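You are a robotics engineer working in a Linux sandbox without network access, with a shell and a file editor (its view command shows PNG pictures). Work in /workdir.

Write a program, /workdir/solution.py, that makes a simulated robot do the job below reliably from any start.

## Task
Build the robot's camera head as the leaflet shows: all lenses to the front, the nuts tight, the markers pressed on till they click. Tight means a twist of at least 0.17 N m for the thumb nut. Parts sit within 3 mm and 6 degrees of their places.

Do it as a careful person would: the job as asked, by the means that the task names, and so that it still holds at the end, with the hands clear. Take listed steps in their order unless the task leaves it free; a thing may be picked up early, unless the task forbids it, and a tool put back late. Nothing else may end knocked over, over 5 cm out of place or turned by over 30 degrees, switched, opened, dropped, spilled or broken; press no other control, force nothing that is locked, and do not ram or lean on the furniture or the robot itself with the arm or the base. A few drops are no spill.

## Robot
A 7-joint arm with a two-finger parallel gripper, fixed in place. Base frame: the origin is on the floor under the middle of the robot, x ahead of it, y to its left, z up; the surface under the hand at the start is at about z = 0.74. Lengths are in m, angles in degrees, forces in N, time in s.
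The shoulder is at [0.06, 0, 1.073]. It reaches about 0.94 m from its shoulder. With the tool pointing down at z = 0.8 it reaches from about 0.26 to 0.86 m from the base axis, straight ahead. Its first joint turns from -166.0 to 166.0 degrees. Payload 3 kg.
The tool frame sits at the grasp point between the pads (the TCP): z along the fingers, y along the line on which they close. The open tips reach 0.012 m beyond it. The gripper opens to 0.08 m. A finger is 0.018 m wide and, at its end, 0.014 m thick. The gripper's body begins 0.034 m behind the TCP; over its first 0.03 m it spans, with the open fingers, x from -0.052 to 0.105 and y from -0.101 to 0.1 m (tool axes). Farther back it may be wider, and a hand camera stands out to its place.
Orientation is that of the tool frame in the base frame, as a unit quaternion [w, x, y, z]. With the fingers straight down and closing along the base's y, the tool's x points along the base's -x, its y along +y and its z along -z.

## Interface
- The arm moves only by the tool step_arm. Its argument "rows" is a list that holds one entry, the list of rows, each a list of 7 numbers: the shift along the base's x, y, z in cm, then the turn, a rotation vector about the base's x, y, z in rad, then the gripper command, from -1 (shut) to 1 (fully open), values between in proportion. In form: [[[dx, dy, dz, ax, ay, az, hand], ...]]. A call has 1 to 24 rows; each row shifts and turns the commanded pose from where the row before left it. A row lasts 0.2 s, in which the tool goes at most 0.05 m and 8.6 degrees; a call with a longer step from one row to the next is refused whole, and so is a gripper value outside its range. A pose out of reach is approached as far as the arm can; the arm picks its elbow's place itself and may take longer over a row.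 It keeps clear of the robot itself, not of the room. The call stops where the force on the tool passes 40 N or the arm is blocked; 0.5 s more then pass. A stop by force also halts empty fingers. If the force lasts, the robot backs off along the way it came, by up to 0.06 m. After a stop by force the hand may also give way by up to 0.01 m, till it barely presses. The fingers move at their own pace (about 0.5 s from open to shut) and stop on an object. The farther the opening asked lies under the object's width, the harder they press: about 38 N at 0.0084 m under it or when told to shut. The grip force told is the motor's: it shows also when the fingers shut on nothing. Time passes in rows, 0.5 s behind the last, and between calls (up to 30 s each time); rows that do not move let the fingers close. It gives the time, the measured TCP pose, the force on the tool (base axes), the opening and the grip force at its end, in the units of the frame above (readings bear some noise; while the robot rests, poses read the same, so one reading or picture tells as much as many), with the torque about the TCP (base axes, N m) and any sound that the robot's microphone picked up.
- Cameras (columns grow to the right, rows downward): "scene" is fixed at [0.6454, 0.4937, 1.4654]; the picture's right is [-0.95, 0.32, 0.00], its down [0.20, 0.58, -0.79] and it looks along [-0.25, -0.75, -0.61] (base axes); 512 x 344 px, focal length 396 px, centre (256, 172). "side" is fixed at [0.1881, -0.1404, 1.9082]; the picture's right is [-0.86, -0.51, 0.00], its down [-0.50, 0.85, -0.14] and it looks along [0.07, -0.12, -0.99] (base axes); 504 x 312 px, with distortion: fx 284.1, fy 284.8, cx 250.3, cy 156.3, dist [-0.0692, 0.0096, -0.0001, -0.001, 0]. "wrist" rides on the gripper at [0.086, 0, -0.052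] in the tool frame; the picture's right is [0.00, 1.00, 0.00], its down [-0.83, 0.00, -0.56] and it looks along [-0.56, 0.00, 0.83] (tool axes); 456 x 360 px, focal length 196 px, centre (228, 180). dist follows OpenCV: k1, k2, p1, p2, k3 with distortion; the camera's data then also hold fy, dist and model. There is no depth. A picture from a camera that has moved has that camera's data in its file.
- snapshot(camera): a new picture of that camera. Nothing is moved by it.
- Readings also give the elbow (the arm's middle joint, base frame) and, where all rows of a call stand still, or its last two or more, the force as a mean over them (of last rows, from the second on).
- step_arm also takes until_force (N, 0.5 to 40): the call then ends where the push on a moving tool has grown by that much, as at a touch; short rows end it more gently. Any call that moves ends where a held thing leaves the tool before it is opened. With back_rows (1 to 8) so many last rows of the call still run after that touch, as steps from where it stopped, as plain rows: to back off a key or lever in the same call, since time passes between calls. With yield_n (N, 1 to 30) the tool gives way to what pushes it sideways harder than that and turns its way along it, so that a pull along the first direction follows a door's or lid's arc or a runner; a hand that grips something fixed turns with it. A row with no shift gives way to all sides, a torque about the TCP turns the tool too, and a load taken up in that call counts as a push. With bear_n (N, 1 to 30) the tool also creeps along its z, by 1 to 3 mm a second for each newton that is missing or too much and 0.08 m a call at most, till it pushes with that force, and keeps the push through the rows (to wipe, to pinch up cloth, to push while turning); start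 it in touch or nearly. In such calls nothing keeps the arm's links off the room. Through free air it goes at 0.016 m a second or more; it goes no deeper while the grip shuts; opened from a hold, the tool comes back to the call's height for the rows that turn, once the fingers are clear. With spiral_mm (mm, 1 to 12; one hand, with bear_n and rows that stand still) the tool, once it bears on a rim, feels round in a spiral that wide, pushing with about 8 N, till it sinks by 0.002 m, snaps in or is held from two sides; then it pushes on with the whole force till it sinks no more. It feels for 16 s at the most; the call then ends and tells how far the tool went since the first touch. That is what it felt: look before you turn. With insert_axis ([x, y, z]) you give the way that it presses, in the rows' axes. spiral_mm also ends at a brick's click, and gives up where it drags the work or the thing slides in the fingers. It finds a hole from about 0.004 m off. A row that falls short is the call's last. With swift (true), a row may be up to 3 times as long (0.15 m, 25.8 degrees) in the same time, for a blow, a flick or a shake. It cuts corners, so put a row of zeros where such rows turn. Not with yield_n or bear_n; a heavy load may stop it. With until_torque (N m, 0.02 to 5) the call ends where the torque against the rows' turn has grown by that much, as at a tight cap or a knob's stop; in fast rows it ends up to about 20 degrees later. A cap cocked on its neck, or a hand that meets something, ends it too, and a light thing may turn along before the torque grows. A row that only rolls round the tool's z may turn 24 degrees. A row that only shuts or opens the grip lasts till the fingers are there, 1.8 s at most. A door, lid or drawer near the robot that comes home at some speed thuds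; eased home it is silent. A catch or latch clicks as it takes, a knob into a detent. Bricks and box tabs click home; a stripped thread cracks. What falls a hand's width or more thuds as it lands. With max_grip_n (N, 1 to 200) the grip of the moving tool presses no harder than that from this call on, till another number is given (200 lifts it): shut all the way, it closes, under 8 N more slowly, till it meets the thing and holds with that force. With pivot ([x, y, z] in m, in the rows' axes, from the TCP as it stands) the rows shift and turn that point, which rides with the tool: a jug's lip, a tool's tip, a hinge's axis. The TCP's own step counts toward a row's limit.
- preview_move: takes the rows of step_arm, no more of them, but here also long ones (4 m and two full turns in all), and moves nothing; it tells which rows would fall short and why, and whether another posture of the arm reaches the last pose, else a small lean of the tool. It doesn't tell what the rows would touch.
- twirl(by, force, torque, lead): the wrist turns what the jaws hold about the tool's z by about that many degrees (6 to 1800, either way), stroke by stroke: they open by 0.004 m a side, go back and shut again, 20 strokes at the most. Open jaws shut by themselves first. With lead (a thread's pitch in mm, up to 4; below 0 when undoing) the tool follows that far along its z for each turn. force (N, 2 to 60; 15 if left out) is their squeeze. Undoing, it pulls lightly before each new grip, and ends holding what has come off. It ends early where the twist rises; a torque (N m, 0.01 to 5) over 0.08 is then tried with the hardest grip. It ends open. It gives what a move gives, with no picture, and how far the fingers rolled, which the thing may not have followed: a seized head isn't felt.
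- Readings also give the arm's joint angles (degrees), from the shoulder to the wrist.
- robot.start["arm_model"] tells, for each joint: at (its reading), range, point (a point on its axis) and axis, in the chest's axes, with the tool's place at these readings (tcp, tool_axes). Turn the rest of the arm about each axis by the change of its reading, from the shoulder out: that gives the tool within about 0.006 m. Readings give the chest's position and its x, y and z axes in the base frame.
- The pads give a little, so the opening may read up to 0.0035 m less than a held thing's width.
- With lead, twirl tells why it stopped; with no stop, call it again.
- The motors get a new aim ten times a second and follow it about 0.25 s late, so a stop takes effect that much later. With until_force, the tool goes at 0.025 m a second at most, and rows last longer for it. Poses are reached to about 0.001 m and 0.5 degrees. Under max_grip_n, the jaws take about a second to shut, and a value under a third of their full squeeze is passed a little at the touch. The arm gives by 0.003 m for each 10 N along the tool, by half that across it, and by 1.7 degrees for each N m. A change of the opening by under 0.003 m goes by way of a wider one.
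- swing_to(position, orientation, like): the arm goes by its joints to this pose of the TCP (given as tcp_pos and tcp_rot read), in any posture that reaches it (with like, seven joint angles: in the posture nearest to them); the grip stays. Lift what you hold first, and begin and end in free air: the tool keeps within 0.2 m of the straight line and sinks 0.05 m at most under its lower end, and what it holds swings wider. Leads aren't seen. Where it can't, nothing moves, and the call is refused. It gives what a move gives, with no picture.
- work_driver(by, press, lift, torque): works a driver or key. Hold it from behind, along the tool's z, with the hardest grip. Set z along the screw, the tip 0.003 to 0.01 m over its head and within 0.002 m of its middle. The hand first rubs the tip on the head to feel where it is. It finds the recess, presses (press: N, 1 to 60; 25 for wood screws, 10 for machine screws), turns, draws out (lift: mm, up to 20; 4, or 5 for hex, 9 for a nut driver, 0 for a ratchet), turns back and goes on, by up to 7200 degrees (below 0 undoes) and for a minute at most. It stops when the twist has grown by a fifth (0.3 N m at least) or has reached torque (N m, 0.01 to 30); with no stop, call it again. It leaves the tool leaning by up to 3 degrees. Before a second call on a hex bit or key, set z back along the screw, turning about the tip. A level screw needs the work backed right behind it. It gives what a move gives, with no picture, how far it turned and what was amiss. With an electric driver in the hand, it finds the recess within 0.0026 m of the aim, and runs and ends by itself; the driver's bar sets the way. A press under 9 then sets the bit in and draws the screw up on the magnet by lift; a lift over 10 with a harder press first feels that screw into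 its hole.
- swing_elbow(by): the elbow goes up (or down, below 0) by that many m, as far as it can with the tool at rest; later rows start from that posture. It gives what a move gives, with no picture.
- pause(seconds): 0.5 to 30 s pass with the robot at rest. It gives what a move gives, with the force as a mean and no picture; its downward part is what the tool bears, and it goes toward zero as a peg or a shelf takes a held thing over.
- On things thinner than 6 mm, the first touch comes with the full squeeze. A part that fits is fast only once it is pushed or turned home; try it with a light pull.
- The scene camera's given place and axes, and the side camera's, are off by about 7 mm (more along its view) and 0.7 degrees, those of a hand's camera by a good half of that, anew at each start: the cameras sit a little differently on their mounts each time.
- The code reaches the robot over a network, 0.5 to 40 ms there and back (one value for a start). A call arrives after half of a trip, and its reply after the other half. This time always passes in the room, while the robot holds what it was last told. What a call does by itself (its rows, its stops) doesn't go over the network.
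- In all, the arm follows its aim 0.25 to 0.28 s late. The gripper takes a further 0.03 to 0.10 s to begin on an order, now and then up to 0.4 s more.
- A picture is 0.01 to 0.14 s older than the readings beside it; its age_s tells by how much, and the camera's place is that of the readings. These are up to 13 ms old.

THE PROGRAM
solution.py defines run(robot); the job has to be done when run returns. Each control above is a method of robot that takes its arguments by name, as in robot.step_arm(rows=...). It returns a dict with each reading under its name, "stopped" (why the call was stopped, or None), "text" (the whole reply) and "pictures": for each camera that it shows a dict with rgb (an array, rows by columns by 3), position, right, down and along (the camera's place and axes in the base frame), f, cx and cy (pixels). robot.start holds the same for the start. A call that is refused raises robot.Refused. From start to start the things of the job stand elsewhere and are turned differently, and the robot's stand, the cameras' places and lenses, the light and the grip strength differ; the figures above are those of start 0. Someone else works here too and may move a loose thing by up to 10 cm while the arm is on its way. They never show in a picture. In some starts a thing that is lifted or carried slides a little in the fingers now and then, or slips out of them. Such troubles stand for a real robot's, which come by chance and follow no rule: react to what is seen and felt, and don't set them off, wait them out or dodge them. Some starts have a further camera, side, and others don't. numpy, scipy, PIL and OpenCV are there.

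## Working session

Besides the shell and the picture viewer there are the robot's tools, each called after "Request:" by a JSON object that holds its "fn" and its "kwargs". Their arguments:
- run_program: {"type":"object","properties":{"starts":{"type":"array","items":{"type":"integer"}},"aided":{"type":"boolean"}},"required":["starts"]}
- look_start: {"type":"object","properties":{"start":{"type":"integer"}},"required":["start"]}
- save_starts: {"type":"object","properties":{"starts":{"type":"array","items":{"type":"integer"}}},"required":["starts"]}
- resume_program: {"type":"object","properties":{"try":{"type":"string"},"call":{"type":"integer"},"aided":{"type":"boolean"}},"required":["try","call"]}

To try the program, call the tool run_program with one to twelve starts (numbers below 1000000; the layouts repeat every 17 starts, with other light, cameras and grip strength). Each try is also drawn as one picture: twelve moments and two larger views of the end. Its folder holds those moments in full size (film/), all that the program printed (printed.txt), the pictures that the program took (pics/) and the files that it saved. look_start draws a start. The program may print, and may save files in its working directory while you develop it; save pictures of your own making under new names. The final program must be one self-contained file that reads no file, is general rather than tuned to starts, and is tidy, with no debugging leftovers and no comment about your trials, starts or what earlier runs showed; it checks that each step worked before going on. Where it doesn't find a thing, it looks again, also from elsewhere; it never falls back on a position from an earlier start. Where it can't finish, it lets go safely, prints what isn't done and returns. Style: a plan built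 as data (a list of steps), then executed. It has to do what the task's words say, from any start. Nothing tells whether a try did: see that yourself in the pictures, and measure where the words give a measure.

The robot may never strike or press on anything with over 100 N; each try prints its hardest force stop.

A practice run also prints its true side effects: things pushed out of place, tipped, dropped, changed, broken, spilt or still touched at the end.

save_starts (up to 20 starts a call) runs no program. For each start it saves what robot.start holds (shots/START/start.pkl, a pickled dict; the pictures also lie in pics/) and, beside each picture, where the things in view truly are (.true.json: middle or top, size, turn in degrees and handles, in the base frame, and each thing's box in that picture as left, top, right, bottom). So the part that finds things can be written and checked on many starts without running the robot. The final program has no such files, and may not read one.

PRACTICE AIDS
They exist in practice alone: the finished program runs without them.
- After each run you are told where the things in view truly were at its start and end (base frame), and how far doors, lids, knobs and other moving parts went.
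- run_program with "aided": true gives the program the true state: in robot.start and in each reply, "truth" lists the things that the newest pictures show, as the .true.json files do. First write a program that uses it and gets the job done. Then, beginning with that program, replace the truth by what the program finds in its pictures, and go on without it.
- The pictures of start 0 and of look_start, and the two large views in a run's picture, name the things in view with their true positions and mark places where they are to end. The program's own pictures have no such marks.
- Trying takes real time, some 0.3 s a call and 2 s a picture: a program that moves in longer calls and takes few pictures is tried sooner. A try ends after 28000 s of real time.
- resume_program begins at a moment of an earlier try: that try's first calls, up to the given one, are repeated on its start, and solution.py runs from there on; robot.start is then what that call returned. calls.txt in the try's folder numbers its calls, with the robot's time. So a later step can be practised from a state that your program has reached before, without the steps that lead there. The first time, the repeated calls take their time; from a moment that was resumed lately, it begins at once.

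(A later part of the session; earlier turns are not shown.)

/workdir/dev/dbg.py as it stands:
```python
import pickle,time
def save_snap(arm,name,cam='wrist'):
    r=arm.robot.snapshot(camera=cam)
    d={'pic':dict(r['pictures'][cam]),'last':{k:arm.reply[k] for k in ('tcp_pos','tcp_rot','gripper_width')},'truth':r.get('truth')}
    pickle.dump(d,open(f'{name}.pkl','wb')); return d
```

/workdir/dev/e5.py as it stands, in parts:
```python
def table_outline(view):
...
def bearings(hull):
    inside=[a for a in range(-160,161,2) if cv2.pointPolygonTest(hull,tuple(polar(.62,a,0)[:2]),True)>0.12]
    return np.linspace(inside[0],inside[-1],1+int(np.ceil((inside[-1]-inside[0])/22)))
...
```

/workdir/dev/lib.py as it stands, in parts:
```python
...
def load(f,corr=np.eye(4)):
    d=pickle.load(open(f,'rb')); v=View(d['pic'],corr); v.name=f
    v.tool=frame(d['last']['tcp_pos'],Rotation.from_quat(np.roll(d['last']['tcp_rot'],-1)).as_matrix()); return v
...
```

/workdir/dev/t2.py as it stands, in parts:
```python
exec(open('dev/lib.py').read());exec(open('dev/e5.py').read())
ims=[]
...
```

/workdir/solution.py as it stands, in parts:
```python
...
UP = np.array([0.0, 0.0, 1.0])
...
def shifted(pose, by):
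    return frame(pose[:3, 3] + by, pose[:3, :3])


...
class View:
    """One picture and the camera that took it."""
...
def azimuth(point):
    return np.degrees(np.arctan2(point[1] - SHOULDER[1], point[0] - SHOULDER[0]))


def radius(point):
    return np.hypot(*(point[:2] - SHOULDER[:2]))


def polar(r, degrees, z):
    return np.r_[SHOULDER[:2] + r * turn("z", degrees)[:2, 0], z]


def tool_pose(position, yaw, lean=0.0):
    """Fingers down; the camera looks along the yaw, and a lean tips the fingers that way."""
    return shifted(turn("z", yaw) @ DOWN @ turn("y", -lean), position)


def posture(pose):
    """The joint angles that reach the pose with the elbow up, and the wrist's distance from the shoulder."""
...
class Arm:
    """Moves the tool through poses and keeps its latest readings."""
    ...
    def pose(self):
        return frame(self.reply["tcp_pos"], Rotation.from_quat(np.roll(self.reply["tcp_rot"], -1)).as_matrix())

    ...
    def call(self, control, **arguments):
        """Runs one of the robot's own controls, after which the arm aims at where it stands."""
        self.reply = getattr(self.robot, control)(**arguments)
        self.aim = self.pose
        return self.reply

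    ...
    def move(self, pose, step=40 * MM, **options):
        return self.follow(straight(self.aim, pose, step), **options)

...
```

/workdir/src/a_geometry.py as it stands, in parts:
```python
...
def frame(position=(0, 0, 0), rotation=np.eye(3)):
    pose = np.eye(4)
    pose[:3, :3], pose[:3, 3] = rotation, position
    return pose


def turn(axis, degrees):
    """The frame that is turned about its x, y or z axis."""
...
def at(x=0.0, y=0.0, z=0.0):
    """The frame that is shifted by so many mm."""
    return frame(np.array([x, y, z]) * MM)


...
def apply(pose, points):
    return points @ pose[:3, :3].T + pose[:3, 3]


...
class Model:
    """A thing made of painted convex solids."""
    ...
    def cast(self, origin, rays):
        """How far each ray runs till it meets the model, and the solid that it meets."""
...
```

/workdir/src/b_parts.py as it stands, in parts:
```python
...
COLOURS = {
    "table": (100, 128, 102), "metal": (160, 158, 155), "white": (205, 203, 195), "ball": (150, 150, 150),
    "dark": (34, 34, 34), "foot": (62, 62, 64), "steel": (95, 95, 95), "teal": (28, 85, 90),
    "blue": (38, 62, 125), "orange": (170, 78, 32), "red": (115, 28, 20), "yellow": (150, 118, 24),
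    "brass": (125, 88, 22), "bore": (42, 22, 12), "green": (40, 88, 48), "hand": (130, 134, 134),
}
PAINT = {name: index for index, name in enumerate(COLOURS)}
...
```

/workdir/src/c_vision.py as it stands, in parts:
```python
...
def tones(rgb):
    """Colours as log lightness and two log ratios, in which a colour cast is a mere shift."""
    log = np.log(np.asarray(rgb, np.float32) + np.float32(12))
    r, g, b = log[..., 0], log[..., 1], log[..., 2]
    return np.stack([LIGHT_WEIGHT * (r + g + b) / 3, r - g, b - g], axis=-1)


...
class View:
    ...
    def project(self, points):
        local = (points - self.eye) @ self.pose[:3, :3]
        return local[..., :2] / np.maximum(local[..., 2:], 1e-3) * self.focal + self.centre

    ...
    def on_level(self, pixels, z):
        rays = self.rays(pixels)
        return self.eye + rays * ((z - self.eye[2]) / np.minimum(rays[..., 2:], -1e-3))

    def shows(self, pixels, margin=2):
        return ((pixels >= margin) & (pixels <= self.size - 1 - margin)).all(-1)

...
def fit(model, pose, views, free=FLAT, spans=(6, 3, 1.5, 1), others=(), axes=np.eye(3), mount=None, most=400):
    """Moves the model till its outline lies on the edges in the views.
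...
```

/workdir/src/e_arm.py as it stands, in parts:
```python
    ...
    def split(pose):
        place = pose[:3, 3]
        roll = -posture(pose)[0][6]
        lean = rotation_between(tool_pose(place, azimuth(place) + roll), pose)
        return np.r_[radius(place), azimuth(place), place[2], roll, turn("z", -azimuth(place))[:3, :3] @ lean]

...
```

View /workdir/v/a.png

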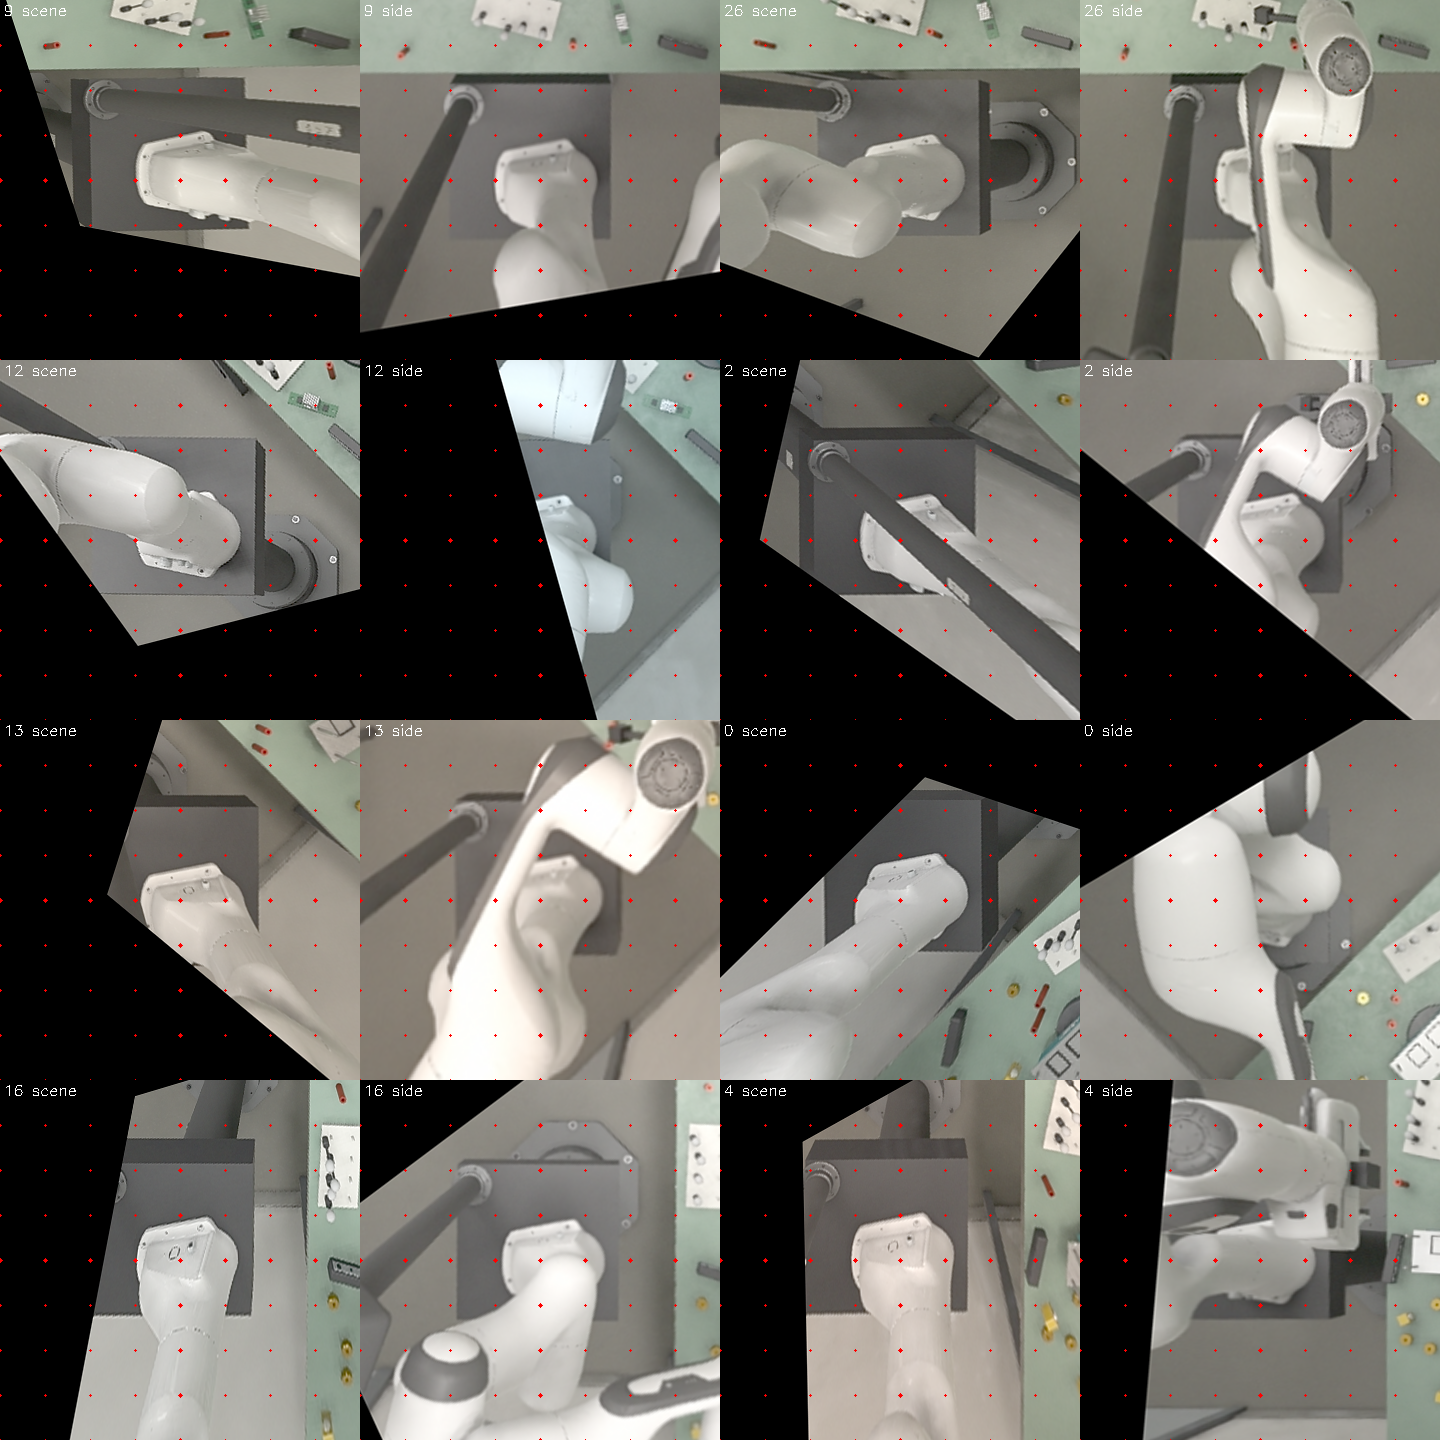

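```bash
cd /workdir
python - <<'EOF'
s=open('dev/e5.py').read()
s=s[:s.index('def run')]+'''def swing(arm,p,like=True):
    kw=dict(like=list(map(float,posture(p)[0]))) if like else {}
    try:
        arm.call("swing_to", position=list(map(float, p[:3, 3])), orientation=list(map(float, np.roll(Rotation.from_matrix(p[:3, :3]).as_quat(), 1))),**kw); return True
    except arm.robot.Refused as e: print('refused',round(radius(p[:3,3]),2),round(azimuth(p[:3,3])),str(e)[:150]); return False
def run(robot):
    arm=Arm(robot)
    hull=table_outline(View(robot.start['pictures']['scene'])); B=bearings(hull)
    if abs(azimuth(arm.pose[:3,3])-B[0])>abs(azimuth(arm.pose[:3,3])-B[-1]): B=B[::-1]
    pickle.dump({'scene':dict(robot.start['pictures']['scene']),'truth':robot.start.get('truth')},open('start.pkl','wb'))
    k=0
    for r,bs in ((.36,B),(.62,B[::-1])):
        for b in bs:
            p=tool_pose(polar(r,b,1.05),b,-15)
            if not swing(arm,p): continue
            e=np.linalg.norm(arm.pose[:3,3]-p[:3,3])
            if e>.003 or abs(arm.reply['joint angles'][2])>3: print('short',r,b,e,arm.reply['joint angles'])
            save_snap(arm,'sv_%02d'%k); k+=1
    if max(B)>110:
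        for c in ([-0.339,0.582],[-0.264,0.427],[-0.293,0.292]):
          for dy,lean in ((0,0),(90,0),(90,25)):
            swing(arm,tool_pose(polar(.55,100,1.0),100))
            a=azimuth(np.array(c)); p=tool_pose(np.r_[c,.92],a+dy,lean)
            if swing(arm,p):
                j=arm.reply['joint angles']; e0=np.round(1e3*(arm.pose-p)[:3,3]); q=shifted(p,-.1*UP); arm.move(q); print(c,dy,lean,j,e0,np.round(1e3*(arm.pose-q)[:3,3]),arm.reply['joint angles'],arm.reply['elbow']); arm.move(p)
'''
open('dev/e5.py','w').write(s)
EOF
cat src/*.py dev/dbg.py dev/e5.py > solution.py
```

```text
(no output)
```

Request:
{"fn": "run_program", "kwargs": {"starts": [1,10,11,12,13,14,15,16,26], "aided": true}}

```text
start 1: the program ran to its end; ended at 18 s after 24 calls; force stops 0; side effects: none; picture: runs/011_start1/film.png
truly, at the start (base frame, m): head base middle [0.534, 0.01, 0.793], turned 168.0 degrees; blue camera middle [0.565, 0.148, 0.756], turned -64.0 degrees; blue camera middle [0.53, 0.245, 0.756], turned -69.0 degrees; orange camera middle [0.625, 0.322, 0.757], turned 42.0 degrees; circuit board middle [0.333, 0.206, 0.751], turned 119.0 degrees; spacer middle [0.348, 0.313, 0.761], turned 132.0 degrees; spacer middle [0.499, 0.357, 0.761], turned 164.0 degrees; spacer middle [0.509, 0.143, 0.761], turned 87.0 degrees; spacer middle [0.674, 0.162, 0.761], turned -146.0 degrees; top plate middle [0.613, -0.293, 0.768], turned -107.0 degrees; depth sensor middle [0.569, -0.497, 0.753], turned -24.0 degrees; yellow lamp middle [0.384, -0.352, 0.755], turned -176.0 degrees; yellow lamp middle [0.365, -0.432, 0.755], turned -112.0 degrees; thumb nut middle [0.427, -0.127, 0.747], turned 124.0 degrees; thumb nut middle [0.417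, -0.215, 0.747], turned -80.0 degrees; thumb nut middle [0.421, -0.292, 0.747], turned -75.0 degrees
truly, at the end (base frame, m): head base middle [0.534, 0.01, 0.793], turned 168.0 degrees; blue camera middle [0.565, 0.148, 0.756], turned -64.0 degrees; blue camera middle [0.53, 0.245, 0.756], turned -69.0 degrees; orange camera middle [0.625, 0.322, 0.757], turned 42.0 degrees; circuit board middle [0.333, 0.206, 0.751], turned 119.0 degrees; spacer middle [0.348, 0.313, 0.761], turned 132.0 degrees; spacer middle [0.499, 0.357, 0.761], turned 164.0 degrees; spacer middle [0.509, 0.143, 0.761], turned 87.0 degrees; spacer middle [0.674, 0.162, 0.761], turned -146.0 degrees; top plate middle [0.613, -0.293, 0.768], turned -107.0 degrees; depth sensor middle [0.569, -0.497, 0.753], turned -24.0 degrees; yellow lamp middle [0.384, -0.352, 0.755], turned -176.0 degrees; yellow lamp middle [0.365, -0.432, 0.755], turned -112.0 degrees; thumb nut middle [0.427, -0.127, 0.747], turned 124.0 degrees; thumb nut middle [0.417, -0.215, 0.747], turned -80.0 degrees; thumb nut middle [0.421, -0.292, 0.747], turned -75.0 degrees

start 10: the program ran to its end; ended at 16 s after 20 calls; force stops 0; side effects: none; picture: runs/011_start10/film.png
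truly, at the start (base frame, m): head base middle [0.316, 0.42, 0.793], turned 29.0 degrees; blue camera middle [0.267, 0.647, 0.756], turned -25.0 degrees; blue camera middle [0.195, 0.691, 0.756], turned 18.0 degrees; orange camera middle [0.285, 0.771, 0.757], turned 46.0 degrees; circuit board middle [0.037, 0.73, 0.751], turned -55.0 degrees; spacer middle [0.169, 0.784, 0.761], turned -118.0 degrees; spacer middle [-0.015, 0.555, 0.761], turned -140.0 degrees; spacer middle [0.213, 0.267, 0.761], turned 171.0 degrees; spacer middle [0.223, 0.593, 0.761], turned 53.0 degrees; top plate middle [0.551, 0.251, 0.768], turned -22.0 degrees; depth sensor middle [0.349, 0.136, 0.753], turned -5.0 degrees; yellow lamp middle [0.601, 0.041, 0.755], turned -145.0 degrees; yellow lamp middle [0.519, 0.011, 0.755], turned -63.0 degrees; thumb nut middle [0.274, 0.206, 0.747], turned -66.0 degrees; thumb nut middle [0.359, 0.24, 0.747], turned -47.0 degrees; thumb nut middle [0.441, 0.166, 0.747], turned -51.0 degrees
truly, at the end (base frame, m): head base middle [0.316, 0.42, 0.793], turned 29.0 degrees; blue camera middle [0.267, 0.647, 0.756], turned -25.0 degrees; blue camera middle [0.195, 0.691, 0.756], turned 18.0 degrees; orange camera middle [0.285, 0.771, 0.757], turned 46.0 degrees; circuit board middle [0.037, 0.73, 0.751], turned -55.0 degrees; spacer middle [0.169, 0.784, 0.761], turned -118.0 degrees; spacer middle [-0.015, 0.555, 0.761], turned -140.0 degrees; spacer middle [0.213, 0.267, 0.761], turned 171.0 degrees; spacer middle [0.223, 0.593, 0.761], turned 53.0 degrees; top plate middle [0.551, 0.251, 0.768], turned -22.0 degrees; depth sensor middle [0.349, 0.136, 0.753], turned -5.0 degrees; yellow lamp middle [0.601, 0.041, 0.755], turned -145.0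 degrees; yellow lamp middle [0.519, 0.011, 0.755], turned -63.0 degrees; thumb nut middle [0.274, 0.206, 0.747], turned -66.0 degrees; thumb nut middle [0.359, 0.24, 0.747], turned -47.0 degrees; thumb nut middle [0.441, 0.166, 0.747], turned -51.0 degrees

start 11: the program ran to its end; ended at 18 s after 24 calls; force stops 0; side effects: none; picture: runs/011_start11/film.png
truly, at the start (base frame, m): head base middle [0.403, 0.445, 0.793], turned -45.0 degrees; blue camera middle [0.333, 0.621, 0.756], turned -58.0 degrees; blue camera middle [0.292, 0.682, 0.756], turned -34.0 degrees; orange camera middle [0.186, 0.74, 0.757], turned -28.0 degrees; circuit board middle [0.235, 0.37, 0.751], turned 17.0 degrees; spacer middle [0.221, 0.661, 0.761], turned -152.0 degrees; spacer middle [0.102, 0.448, 0.761], turned -62.0 degrees; spacer middle [0.344, 0.312, 0.761], turned 77.0 degrees; spacer middle [0.52, 0.537, 0.761], turned 45.0 degrees; top plate middle [0.629, 0.301, 0.768], turned -40.0 degrees; depth sensor middle [0.391, 0.204, 0.753], turned 137.0 degrees; yellow lamp middle [0.619, 0.068, 0.755], turned -20.0 degrees; yellow lamp middle [0.528, 0.21, 0.755], turned 176.0 degrees; thumb nut middle [0.38, 0.293, 0.747], turned -42.0 degrees; thumb nut middle [0.459, 0.249, 0.747], turned 118.0 degrees; thumb nut middle [0.443, 0.088, 0.747], turned -40.0 degrees
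truly, at the end (base frame, m): head base middle [0.403, 0.445, 0.793], turned -45.0 degrees; blue camera middle [0.333, 0.621, 0.756], turned -58.0 degrees; blue camera middle [0.292, 0.682, 0.756], turned -34.0 degrees; orange camera middle [0.186, 0.74, 0.757], turned -28.0 degrees; circuit board middle [0.235, 0.37, 0.751], turned 17.0 degrees; spacer middle [0.221, 0.661, 0.761], turned -152.0 degrees; spacer middle [0.102, 0.448, 0.761], turned -62.0 degrees; spacer middle [0.344, 0.312, 0.761], turned 77.0 degrees; spacer middle [0.52, 0.537, 0.761], turned 45.0 degrees; top plate middle [0.629, 0.301, 0.768], turned -40.0 degrees; depth sensor middle [0.391, 0.204, 0.753], turned 137.0 degrees; yellow lamp middle [0.619, 0.068, 0.755], turned -20.0 degrees; yellow lamp middle [0.528, 0.21, 0.755], turned 176.0 degrees; thumb nut middle [0.38, 0.293, 0.747], turned -42.0 degrees; thumb nut middle [0.459, 0.249, 0.747], turned 118.0 degrees; thumb nut middle [0.443, 0.088, 0.747], turned -40.0 degrees

start 12: the program ran to its end; ended at 16 s after 20 calls; force stops 0; side effects: none; picture: runs/011_start12/film.png
truly, at the start (base frame, m): head base middle [0.403, 0.445, 0.793], turned -45.0 degrees; blue camera middle [0.24, 0.57, 0.756], turned -72.0 degrees; blue camera middle [0.291, 0.716, 0.756], turned -77.0 degrees; orange camera middle [0.107, 0.661, 0.757], turned -12.0 degrees; circuit board middle [0.29, 0.291, 0.751], turned 163.0 degrees; spacer middle [0.332, 0.354, 0.761], turned -98.0 degrees; spacer middle [0.092, 0.725, 0.761], turned -162.0 degrees; spacer middle [0.242, 0.684, 0.761], turned -16.0 degrees; spacer middle [0.139, 0.569, 0.761], turned 66.0 degrees; top plate middle [0.648, 0.262, 0.768], turned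 -44.0 degrees; depth sensor middle [0.376, 0.198, 0.753], turned -40.0 degrees; yellow lamp middle [0.525, 0.528, 0.755], turned -56.0 degrees; yellow lamp middle [0.691, 0.371, 0.755], turned -55.0 degrees; thumb nut middle [0.501, 0.227, 0.747], turned -134.0 degrees; thumb nut middle [0.451, 0.145, 0.747], turned -59.0 degrees; thumb nut middle [0.502, 0.294, 0.747], turned -45.0 degrees
truly, at the end (base frame, m): head base middle [0.403, 0.445, 0.793], turned -45.0 degrees; blue camera middle [0.24, 0.57, 0.756], turned -72.0 degrees; blue camera middle [0.291, 0.716, 0.756], turned -77.0 degrees; orange camera middle [0.107, 0.661, 0.757], turned -12.0 degrees; circuit board middle [0.29, 0.291, 0.751], turned 163.0 degrees; spacer middle [0.332, 0.354, 0.761], turned -98.0 degrees; spacer middle [0.092, 0.725, 0.761], turned -162.0 degrees; spacer middle [0.242, 0.684, 0.761], turned -16.0 degrees; spacer middle [0.139, 0.569, 0.761], turned 66.0 degrees; top plate middle [0.648, 0.262, 0.768], turned -44.0 degrees; depth sensor middle [0.376, 0.198, 0.753], turned -40.0 degrees; yellow lamp middle [0.525, 0.528, 0.755], turned -56.0 degrees; yellow lamp middle [0.691, 0.371, 0.755], turned -55.0 degrees; thumb nut middle [0.501, 0.227, 0.747], turned -134.0 degrees; thumb nut middle [0.451, 0.145, 0.747], turned -59.0 degrees; thumb nut middle [0.502, 0.294, 0.747], turned -45.0 degrees

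start 13: the program ran to its end; ended at 16 s after 20 calls; force stops 0; side effects: none; picture: runs/011_start13/film.png
truly, at the start (base frame, m): head base middle [0.372, 0.429, 0.793], turned -147.0 degrees; blue camera middle [0.347, 0.673, 0.756], turned 120.0 degrees; blue camera middle [0.307, 0.569, 0.756], turned -60.0 degrees; orange camera middle [0.199, 0.754, 0.757], turned -64.0 degrees; circuit board middle [0.391, 0.787, 0.751], turned -169.0 degrees; spacer middle [0.207, 0.628, 0.761], turned -168.0 degrees; spacer middle [0.056, 0.488, 0.761], turned 33.0 degrees; spacer middle [0.156, 0.348, 0.761], turned -131.0 degrees; spacer middle [0.164, 0.389, 0.761], turned 45.0 degrees; top plate middle [0.669, 0.299, 0.768], turned -49.0 degrees; depth sensor middle [0.599, 0.201, 0.753], turned -23.0 degrees; yellow lamp middle [0.594, 0.083, 0.755], turned -179.0 degrees; yellow lamp middle [0.742, 0.095, 0.755], turned -18.0 degrees; thumb nut middle [0.497, 0.328, 0.747], turned -125.0 degrees; thumb nut middle [0.38, 0.222, 0.747], turned -51.0 degrees; thumb nut middle [0.504, 0.184, 0.747], turned -46.0 degrees
truly, at the end (base frame, m): head base middle [0.372, 0.429, 0.793], turned -147.0 degrees; blue camera middle [0.347, 0.673, 0.756], turned 120.0 degrees; blue camera middle [0.307, 0.569, 0.756], turned -60.0 degrees; orange camera middle [0.199, 0.754, 0.757], turned -64.0 degrees; circuit board middle [0.391, 0.787, 0.751], turned -169.0 degrees; spacer middle [0.207, 0.628, 0.761], turned -168.0 degrees; spacer middle [0.056, 0.488, 0.761], turned 33.0 degrees; spacer middle [0.156, 0.348, 0.761], turned -131.0 degrees; spacer middle [0.164, 0.389, 0.761], turned 45.0 degrees; top plate middle [0.669, 0.299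, 0.768], turned -49.0 degrees; depth sensor middle [0.599, 0.201, 0.753], turned -23.0 degrees; yellow lamp middle [0.594, 0.083, 0.755], turned -179.0 degrees; yellow lamp middle [0.742, 0.095, 0.755], turned -18.0 degrees; thumb nut middle [0.497, 0.328, 0.747], turned -125.0 degrees; thumb nut middle [0.38, 0.222, 0.747], turned -51.0 degrees; thumb nut middle [0.504, 0.184, 0.747], turned -46.0 degrees

start 14: the program ran to its end; ended at 18 s after 20 calls; force stops 0; side effects: none; picture: runs/011_start14/film.png
truly, at the start (base frame, m): head base middle [0.523, 0.446, 0.793], turned -36.0 degrees; blue camera middle [0.446, 0.613, 0.756], turned -42.0 degrees; blue camera middle [0.352, 0.601, 0.756], turned -122.0 degrees; orange camera middle [0.286, 0.689, 0.757], turned -117.0 degrees; circuit board middle [0.125, 0.618, 0.751], turned 20.0 degrees; spacer middle [0.203, 0.42, 0.761], turned 150.0 degrees; spacer middle [0.342, 0.788, 0.761], turned -98.0 degrees; spacer middle [0.366, 0.702, 0.761], turned 167.0 degrees; spacer middle [0.172, 0.714, 0.761], turned -166.0 degrees; top plate middle [0.708, 0.231, 0.768], turned -58.0 degrees; depth sensor middle [0.411, 0.341, 0.753], turned -17.0 degrees; yellow lamp middle [0.728, 0.023, 0.755], turned -5.0 degrees; yellow lamp middle [0.488, 0.241, 0.755], turned -101.0 degrees; thumb nut middle [0.426, 0.23, 0.747], turned -22.0 degrees; thumb nut middle [0.548, 0.184, 0.747], turned 118.0 degrees; thumb nut middle [0.643, 0.12, 0.747], turned -6.0 degrees
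truly, at the end (base frame, m): head base middle [0.523, 0.446, 0.793], turned -36.0 degrees; blue camera middle [0.446, 0.613, 0.756], turned -42.0 degrees; blue camera middle [0.352, 0.601, 0.756], turned -122.0 degrees; orange camera middle [0.286, 0.689, 0.757], turned -117.0 degrees; circuit board middle [0.125, 0.618, 0.751], turned 20.0 degrees; spacer middle [0.203, 0.42, 0.761], turned 150.0 degrees; spacer middle [0.342, 0.788, 0.761], turned -98.0 degrees; spacer middle [0.366, 0.702, 0.761], turned 167.0 degrees; spacer middle [0.172, 0.714, 0.761], turned -166.0 degrees; top plate middle [0.708, 0.231, 0.768], turned -58.0 degrees; depth sensor middle [0.411, 0.341, 0.753], turned -17.0 degrees; yellow lamp middle [0.728, 0.023, 0.755], turned -5.0 degrees; yellow lamp middle [0.488, 0.241, 0.755], turned -101.0 degrees; thumb nut middle [0.426, 0.23, 0.747], turned -22.0 degrees; thumb nut middle [0.548, 0.184, 0.747], turned 118.0 degrees; thumb nut middle [0.643, 0.12, 0.747], turned -6.0 degrees
short 0.62 80.0 0.00022440513750808758 [77.4, 23.3, 3.2, 87.3, -1.2, 84.6, 0.9]

start 15: the program ran to its end; ended at 20 s after 24 calls; force stops 0; side effects: none; picture: runs/011_start15/film.png
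truly, at the start (base frame, m): head base middle [0.519, -0.082, 0.793], turned -104.0 degrees; blue camera middle [0.482, 0.142, 0.756], turned -85.0 degrees; blue camera middle [0.571, 0.12, 0.756], turned -81.0 degrees; orange camera middle [0.555, 0.219, 0.757], turned -61.0 degrees; circuit board middle [0.474, 0.29, 0.751], turned 103.0 degrees; spacer middle [0.355, 0.317, 0.761], turned -23.0 degrees; spacer middle [0.284, 0.185, 0.761], turned 72.0 degrees; spacer middle [0.374, -0.031, 0.761], turned -7.0 degrees; spacer middle [0.282, -0.144, 0.761], turned 102.0 degrees; top plate middle [0.508, -0.377, 0.768], turned -108.0 degrees; depth sensor middle [0.304, -0.477, 0.753], turned -114.0 degrees; yellow lamp middle [0.666, -0.378, 0.755], turned 69.0 degrees; yellow lamp middle [0.401, -0.245, 0.755], turned 176.0 degrees; thumb nut middle [0.301, -0.078, 0.747], turned 64.0 degrees; thumb nut middle [0.349, -0.234, 0.747], turned -105.0 degrees; thumb nut middle [0.334, -0.368, 0.747], turned -77.0 degrees
truly, at the end (base frame, m): head base middle [0.519, -0.082, 0.793], turned -104.0 degrees; blue camera middle [0.482, 0.142, 0.756], turned -85.0 degrees; blue camera middle [0.571, 0.12, 0.756], turned -81.0 degrees; orange camera middle [0.555, 0.219, 0.757], turned -61.0 degrees; circuit board middle [0.474, 0.29, 0.751], turned 103.0 degrees; spacer middle [0.355, 0.317, 0.761], turned -23.0 degrees; spacer middle [0.284, 0.185, 0.761], turned 72.0 degrees; spacer middle [0.374, -0.031, 0.761], turned -7.0 degrees; spacer middle [0.282, -0.144, 0.761], turned 102.0 degrees; top plate middle [0.508, -0.377, 0.768], turned -108.0 degrees; depth sensor middle [0.304, -0.477, 0.753], turned -114.0 degrees; yellow lamp middle [0.666, -0.378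, 0.755], turned 69.0 degrees; yellow lamp middle [0.401, -0.245, 0.755], turned 176.0 degrees; thumb nut middle [0.301, -0.078, 0.747], turned 64.0 degrees; thumb nut middle [0.349, -0.234, 0.747], turned -105.0 degrees; thumb nut middle [0.334, -0.368, 0.747], turned -77.0 degrees

start 16: the program ran to its end; ended at 18 s after 24 calls; force stops 0; side effects: none; picture: runs/011_start16/film.png
truly, at the start (base frame, m): head base middle [0.583, 0.032, 0.793], turned -92.0 degrees; blue camera middle [0.504, 0.255, 0.756], turned -109.0 degrees; blue camera middle [0.671, 0.31, 0.756], turned -99.0 degrees; orange camera middle [0.636, 0.384, 0.757], turned -73.0 degrees; circuit board middle [0.531, 0.458, 0.751], turned 62.0 degrees; spacer middle [0.448, 0.352, 0.761], turned 157.0 degrees; spacer middle [0.356, 0.391, 0.761], turned 167.0 degrees; spacer middle [0.612, 0.266, 0.761], turned 80.0 degrees; spacer middle [0.448, 0.121, 0.761], turned 54.0 degrees; top plate middle [0.564, -0.3, 0.768], turned -113.0 degrees; depth sensor middle [0.389, -0.021, 0.753], turned 164.0 degrees; yellow lamp middle [0.335, -0.36, 0.755], turned -170.0 degrees; yellow lamp middle [0.676, -0.132, 0.755], turned -27.0 degrees; thumb nut middle [0.453, -0.123, 0.747], turned -76.0 degrees; thumb nut middle [0.347, -0.086, 0.747], turned -126.0 degrees; thumb nut middle [0.379, -0.256, 0.747], turned -83.0 degrees
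truly, at the end (base frame, m): head base middle [0.583, 0.032, 0.793], turned -92.0 degrees; blue camera middle [0.504, 0.255, 0.756], turned -109.0 degrees; blue camera middle [0.671, 0.31, 0.756], turned -99.0 degrees; orange camera middle [0.636, 0.384, 0.757], turned -73.0 degrees; circuit board middle [0.531, 0.458, 0.751], turned 62.0 degrees; spacer middle [0.448, 0.352, 0.761], turned 157.0 degrees; spacer middle [0.356, 0.391, 0.761], turned 167.0 degrees; spacer middle [0.612, 0.266, 0.761], turned 80.0 degrees; spacer middle [0.448, 0.121, 0.761], turned 54.0 degrees; top plate middle [0.564, -0.3, 0.768], turned -113.0 degrees; depth sensor middle [0.389, -0.021, 0.753], turned 164.0 degrees; yellow lamp middle [0.335, -0.36, 0.755], turned -170.0 degrees; yellow lamp middle [0.676, -0.132, 0.755], turned -27.0 degrees; thumb nut middle [0.453, -0.123, 0.747], turned -76.0 degrees; thumb nut middle [0.347, -0.086, 0.747], turned -126.0 degrees; thumb nut middle [0.379, -0.256, 0.747], turned -83.0 degrees

start 26: the program ran to its end; ended at 53 s after 47 calls; force stops 0; side effects: none; picture: runs/011_start26/film.png
truly, at the start (base frame, m): head base middle [0.092, 0.548, 0.793], turned -179.0 degrees; blue camera middle [-0.064, 0.531, 0.756], turned 179.0 degrees; blue camera middle [-0.082, 0.643, 0.756], turned -4.0 degrees; orange camera middle [-0.209, 0.53, 0.757], turned -17.0 degrees; circuit board middle [0.184, 0.36, 0.751], turned -75.0 degrees; spacer middle [-0.339, 0.583, 0.761], turned -143.0 degrees; spacer middle [-0.264, 0.427, 0.761], turned 23.0 degrees; spacer middle [-0.293, 0.292, 0.761], turned -167.0 degrees; spacer middle [0.078, 0.313, 0.761], turned 160.0 degrees; top plate middle [0.458,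 0.538, 0.768], turned -6.0 degrees; depth sensor middle [0.321, 0.303, 0.753], turned 164.0 degrees; yellow lamp middle [0.325, 0.751, 0.755], turned 150.0 degrees; yellow lamp middle [0.452, 0.293, 0.755], turned 168.0 degrees; thumb nut middle [0.255, 0.445, 0.747], turned 71.0 degrees; thumb nut middle [0.374, 0.441, 0.747], turned -31.0 degrees; thumb nut middle [0.447, 0.447, 0.747], turned -145.0 degrees
truly, at the end (base frame, m): head base middle [0.092, 0.548, 0.793], turned -179.0 degrees; blue camera middle [-0.064, 0.531, 0.756], turned 179.0 degrees; blue camera middle [-0.082, 0.643, 0.756], turned -4.0 degrees; orange camera middle [-0.209, 0.53, 0.757], turned -17.0 degrees; circuit board middle [0.184, 0.36, 0.751], turned -75.0 degrees; spacer middle [-0.339, 0.583, 0.761], turned -143.0 degrees; spacer middle [-0.264, 0.427, 0.761], turned 23.0 degrees; spacer middle [-0.293, 0.292, 0.761], turned -167.0 degrees; spacer middle [0.078, 0.313, 0.761], turned 160.0 degrees; top plate middle [0.458, 0.538, 0.768], turned -6.0 degrees; depth sensor middle [0.321, 0.303, 0.753], turned 164.0 degrees; yellow lamp middle [0.325, 0.751, 0.755], turned 150.0 degrees; yellow lamp middle [0.452, 0.293, 0.755], turned 168.0 degrees; thumb nut middle [0.255, 0.445, 0.747], turned 71.0 degrees; thumb nut middle [0.374, 0.441, 0.747], turned -31.0 degrees; thumb nut middle [0.447, 0.447, 0.747], turned -145.0 degrees
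refused 0.36 136 it found no way there; nothing moved
refused 0.36 116 it found no way there; nothing moved
short 0.36 96.80000000000001 0.0004486860433681462 [92.6, -22.5, 4.0, 142.9, 1.4, 74.4, -1.3]
short 0.62 116.4 0.0009068368452082741 [113.8, 23.3, 3.1, 87.4, -1.2, 84.3, 0.7]
refused 0.62 136 it found no way there; nothing moved
[-0.339, 0.582] 0 0 [122.0, 36.7, 3.0, 88.0, -2.2, 55.4, 1.3] [-0. -0. -1.] [1. 1. 1.] [121.2, 45.7, 3.7, 88.4, -3.5, 45.9, 1.9] [-0.0916, 0.2388, 1.2363]
[-0.339, 0.582] 90 0 [121.2, 36.8, 4.0, 87.9, -2.8, 55.5, -88.5] [-0.  0. -0.] [ 0. -1. -1.] [121.7, 45.8, 3.4, 88.5, -3.2, 45.8, -88.2] [-0.0934, 0.2379, 1.2332]
[-0.339, 0.582] 90 25 [115.9, 38.9, 4.0, 85.3, 25.5, 61.1, -109.1] [-0.  0.  0.] [-0. -1. -1.] [115.8, 47.8, 5.0, 85.7, 27.6, 52.0, -113.0] [-0.0711, 0.2574, 1.2241]
refused 0.54 127 it found no way there; nothing moved
refused 0.54 127 it found no way there; nothing moved
[-0.264, 0.427] 90 25 [117.6, 12.5, 3.9, 126.9, 32.8, 48.2, -119.5] [ 0. -0. -0.] [ 0. -2. -1.] [117.0, 25.1, 5.6, 125.8, 38.6, 38.4, -127.5] [-0.0403, 0.1834, 1.3231]
refused 0.46 140 it found no way there; nothing moved
refused 0.46 140 it found no way there; nothing moved
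refused 0.46 140 it found no way there; nothing moved
```

```bash
cd /workdir
cat > dev/ds.py <<'EOF'
exec(open('dev/lib.py').read());exec(open('dev/e5.py').read())
RUNS=sorted(glob.glob('runs/01[01]_start*'),key=lambda r:int(r.split('start')[1]))
OFF={'blue camera':11,'orange camera':4,'yellow lamp':1.5}
def truth(r):
    out=[]
    for t in pickle.load(open(r+'/start.pkl','rb'))['truth']:
        out.append((t['name'],frame([*t['centre'][:2],t['foot_top_z'][0]])@turn('z',t['yaw'])@at(y=OFF.get(t['name'],0))))
    return out
def views(r): return [load(f) for f in sorted(glob.glob(r+'/sv_*.pkl'))]
EOF
cat > dev/t4.py <<'EOF'
exec(open('dev/ds.py').read())
M={'head base':base_solids,'blue camera':blue_camera_solids,'orange camera':orange_camera_solids,'circuit board':board_solids,'spacer':spacer_solids,'top plate':top_plate_solids,'depth sensor':sensor_solids,'yellow lamp':lamp_solids,'thumb nut':nut_solids}
M={k:Model(f()) for k,f in M.items()}
data={}; ims=[]
for r in RUNS:
    V=views(r); hull=table_outline(View(pickle.load(open(r+'/start.pkl','rb'))['scene'])); meds=[]
    px=np.stack(np.meshgrid(np.arange(0,456,6),np.arange(0,240,6)),-1).reshape(-1,2); allc=[]
    for v in V:
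        P=v.on_level(px,.74); ins=np.array([cv2.pointPolygonTest(hull,tuple(p[:2]),False)>0 for p in P]); c=v.rgb[px[ins,1],px[ins,0]]
        t=tones(c); g=-t[:,1]-t[:,2]; c=c[g>np.median(g)-.06]; meds.append(np.median(c[:,1])); allc.append(c)
    med=np.median(np.vstack(allc),0); print(r[-7:],med,np.round(meds))
    for v in V: v.rgb=v.rgb*np.array(COLOURS['table'],'f4')/med
    ims.append(cv2.resize(V[len(V)//4].rgb.clip(0,255).astype('u1')[...,::-1],None,fx=.66,fy=.66,interpolation=cv2.INTER_AREA))
    T=truth(r)
    for n,p in T:
        for v in V:
            c=v.project(apply(p,M[n].middle))
            if not v.shows(c,25) or c[1]>250 or np.linalg.norm(v.eye-p[:3,3])>.5: continue
            f=fit(M[n],p,[v],spans=(3,1.5)); Q=v.project(apply(f.pose,M[n].corners)); lo=np.maximum(Q.min(0)-2,0).astype(int); hi=np.minimum(Q.max(0)+3,v.size).astype(int)
            G=np.stack(np.meshgrid(np.arange(lo[0],hi[0]),np.arange(lo[1],hi[1])),-1); _,pa,_=v.cast([(M[n],f.pose)],G.reshape(-1,2)); pa=pa.reshape(G.shape[:2])
            for k in np.unique(pa):
                m=cv2.erode((pa==k).astype('u1'),np.ones((2,2) if k in (PAINT['teal'],PAINT['dark']) else (3,3)))>0
                data.setdefault(list(PAINT)[k],[]).append(v.rgb[lo[1]:hi[1],lo[0]:hi[0]][m][::3])
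data={k:np.vstack(v) for k,v in data.items()}; pickle.dump(data,open('dev/colours.pkl','wb'))
for k,c in data.items():
    if len(c)<20: continue
    o=np.argsort(c.sum(1)); n=len(o); print(k,n,[np.round(np.median(c[o[int(a*n):int(b*n)]],0)).astype(int).tolist() for a,b in ((0,.1),(.1,.4),(.4,.6),(.6,.9),(.9,.98),(.98,1))])
cv2.imwrite('v/a.png',np.vstack([np.hstack(ims[i:i+6]) for i in range(0,18,6)]))
EOF
time python dev/t4.py
```

```text
_start0 [ 93. 112.  95.] [114.  96. 114. 119. 107. 135. 120. 113. 104. 101.]
_start1 [101. 122. 105.] [119. 122. 114. 122. 123. 139. 112. 114. 109. 131. 123. 133.]
_start2 [ 90. 107.  94.] [ 98.  97. 100. 114. 115. 116.  98. 106. 106. 122.]
_start3 [116. 142. 119.] [158. 153. 149. 134. 143. 161. 151. 135. 126. 124.]
_start4 [ 99. 118.  98.] [136. 117. 110. 119. 118. 116. 101.  96. 118. 138. 125. 128.]
_start5 [ 94. 113.  99.] [114. 124. 120. 112. 113. 135. 118. 100. 103. 105.]
_start6 [125. 143. 122.] [145. 129. 150. 160. 123. 140. 152. 147.]
_start7 [ 99. 118. 101.] [121. 111. 111. 117. 125. 134. 132. 115. 105. 106.]
_start8 [ 90. 102.  78.] [121.  92. 101.  98. 117. 112.  91.  88.  84.  99. 119. 125.]
_start9 [ 91. 109.  95.] [113. 116. 110. 103. 117. 116. 114. 110. 100.  98.]
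start10 [107. 125. 104.] [127. 124. 122. 124. 134. 142. 142. 119. 103. 119.]
start11 [106. 123. 100.] [114. 123. 109. 116. 126. 124. 142. 141. 124. 110. 109. 125.]
start12 [ 97. 116. 100.] [127. 116. 109. 111. 120. 105. 107. 116. 125. 126.]
start13 [ 97. 108.  86.] [119. 106. 107. 120. 125. 105.  89.  94. 113. 112.]
start14 [108. 132. 116.] [145. 149. 123. 128. 131. 141. 136. 118. 138. 124.]
start15 [ 92. 108.  94.] [108. 102. 104. 116. 123. 119. 113. 123. 107. 103.  92. 100.]
start16 [100. 119. 103.] [134. 127. 105. 110. 121. 118. 127. 128. 126. 100. 105. 113.]
start26 [ 93. 108.  85.] [117. 105. 107. 105.  97.  93. 110. 109. 128.]
table 574685 [[57, 70, 56], [85, 108, 87], [97, 124, 99], [108, 138, 111], [132, 159, 132], [184, 195, 171]]
metal 206813 [[118, 127, 113], [144, 155, 139], [167, 179, 162], [215, 230, 213], [263, 284, 268], [274, 302, 304]]
dark 48125 [[18, 21, 17], [36, 40, 36], [51, 56, 51], [65, 71, 64], [111, 122, 111], [188, 203, 189]]
foot 25478 [[26, 30, 26], [51, 55, 51], [62, 67, 62], [72, 78, 73], [91, 97, 90], [101, 110, 101]]
steel 3719 [[60, 66, 57], [74, 85, 73], [84, 95, 82], [102, 114, 100], [190, 206, 189], [263, 281, 263]]
teal 12299 [[26, 49, 43], [41, 70, 64], [64, 90, 82], [89, 113, 103], [138, 158, 146], [230, 247, 227]]
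blue 13344 [[20, 37, 50], [48, 77, 114], [58, 93, 147], [71, 104, 158], [95, 126, 170], [108, 135, 179]]
orange 4602 [[77, 47, 21], [176, 104, 47], [201, 117, 58], [214, 127, 65], [222, 140, 87], [232, 152, 99]]
green 2771 [[41, 77, 49], [52, 99, 62], [62, 106, 71], [77, 119, 84], [96, 133, 102], [108, 144, 112]]
red 5697 [[44, 19, 10], [59, 25, 14], [66, 29, 18], [78, 42, 30], [174, 85, 66], [224, 117, 95]]
bore 326 [[27, 0, 0], [42, 0, 0], [59, 0, 0], [104, 37, 15], [138, 148, 120], [237, 182, 104]]
yellow 7631 [[75, 70, 20], [120, 109, 34], [166, 148, 46], [184, 166, 59], [203, 186, 78], [225, 206, 92]]
brass 8884 [[74, 65, 15], [116, 96, 29], [138, 116, 38], [188, 160, 58], [263, 263, 118], [274, 281, 149]]
real	0m12.788s
user	0m22.873s
sys	0m0.467s
```

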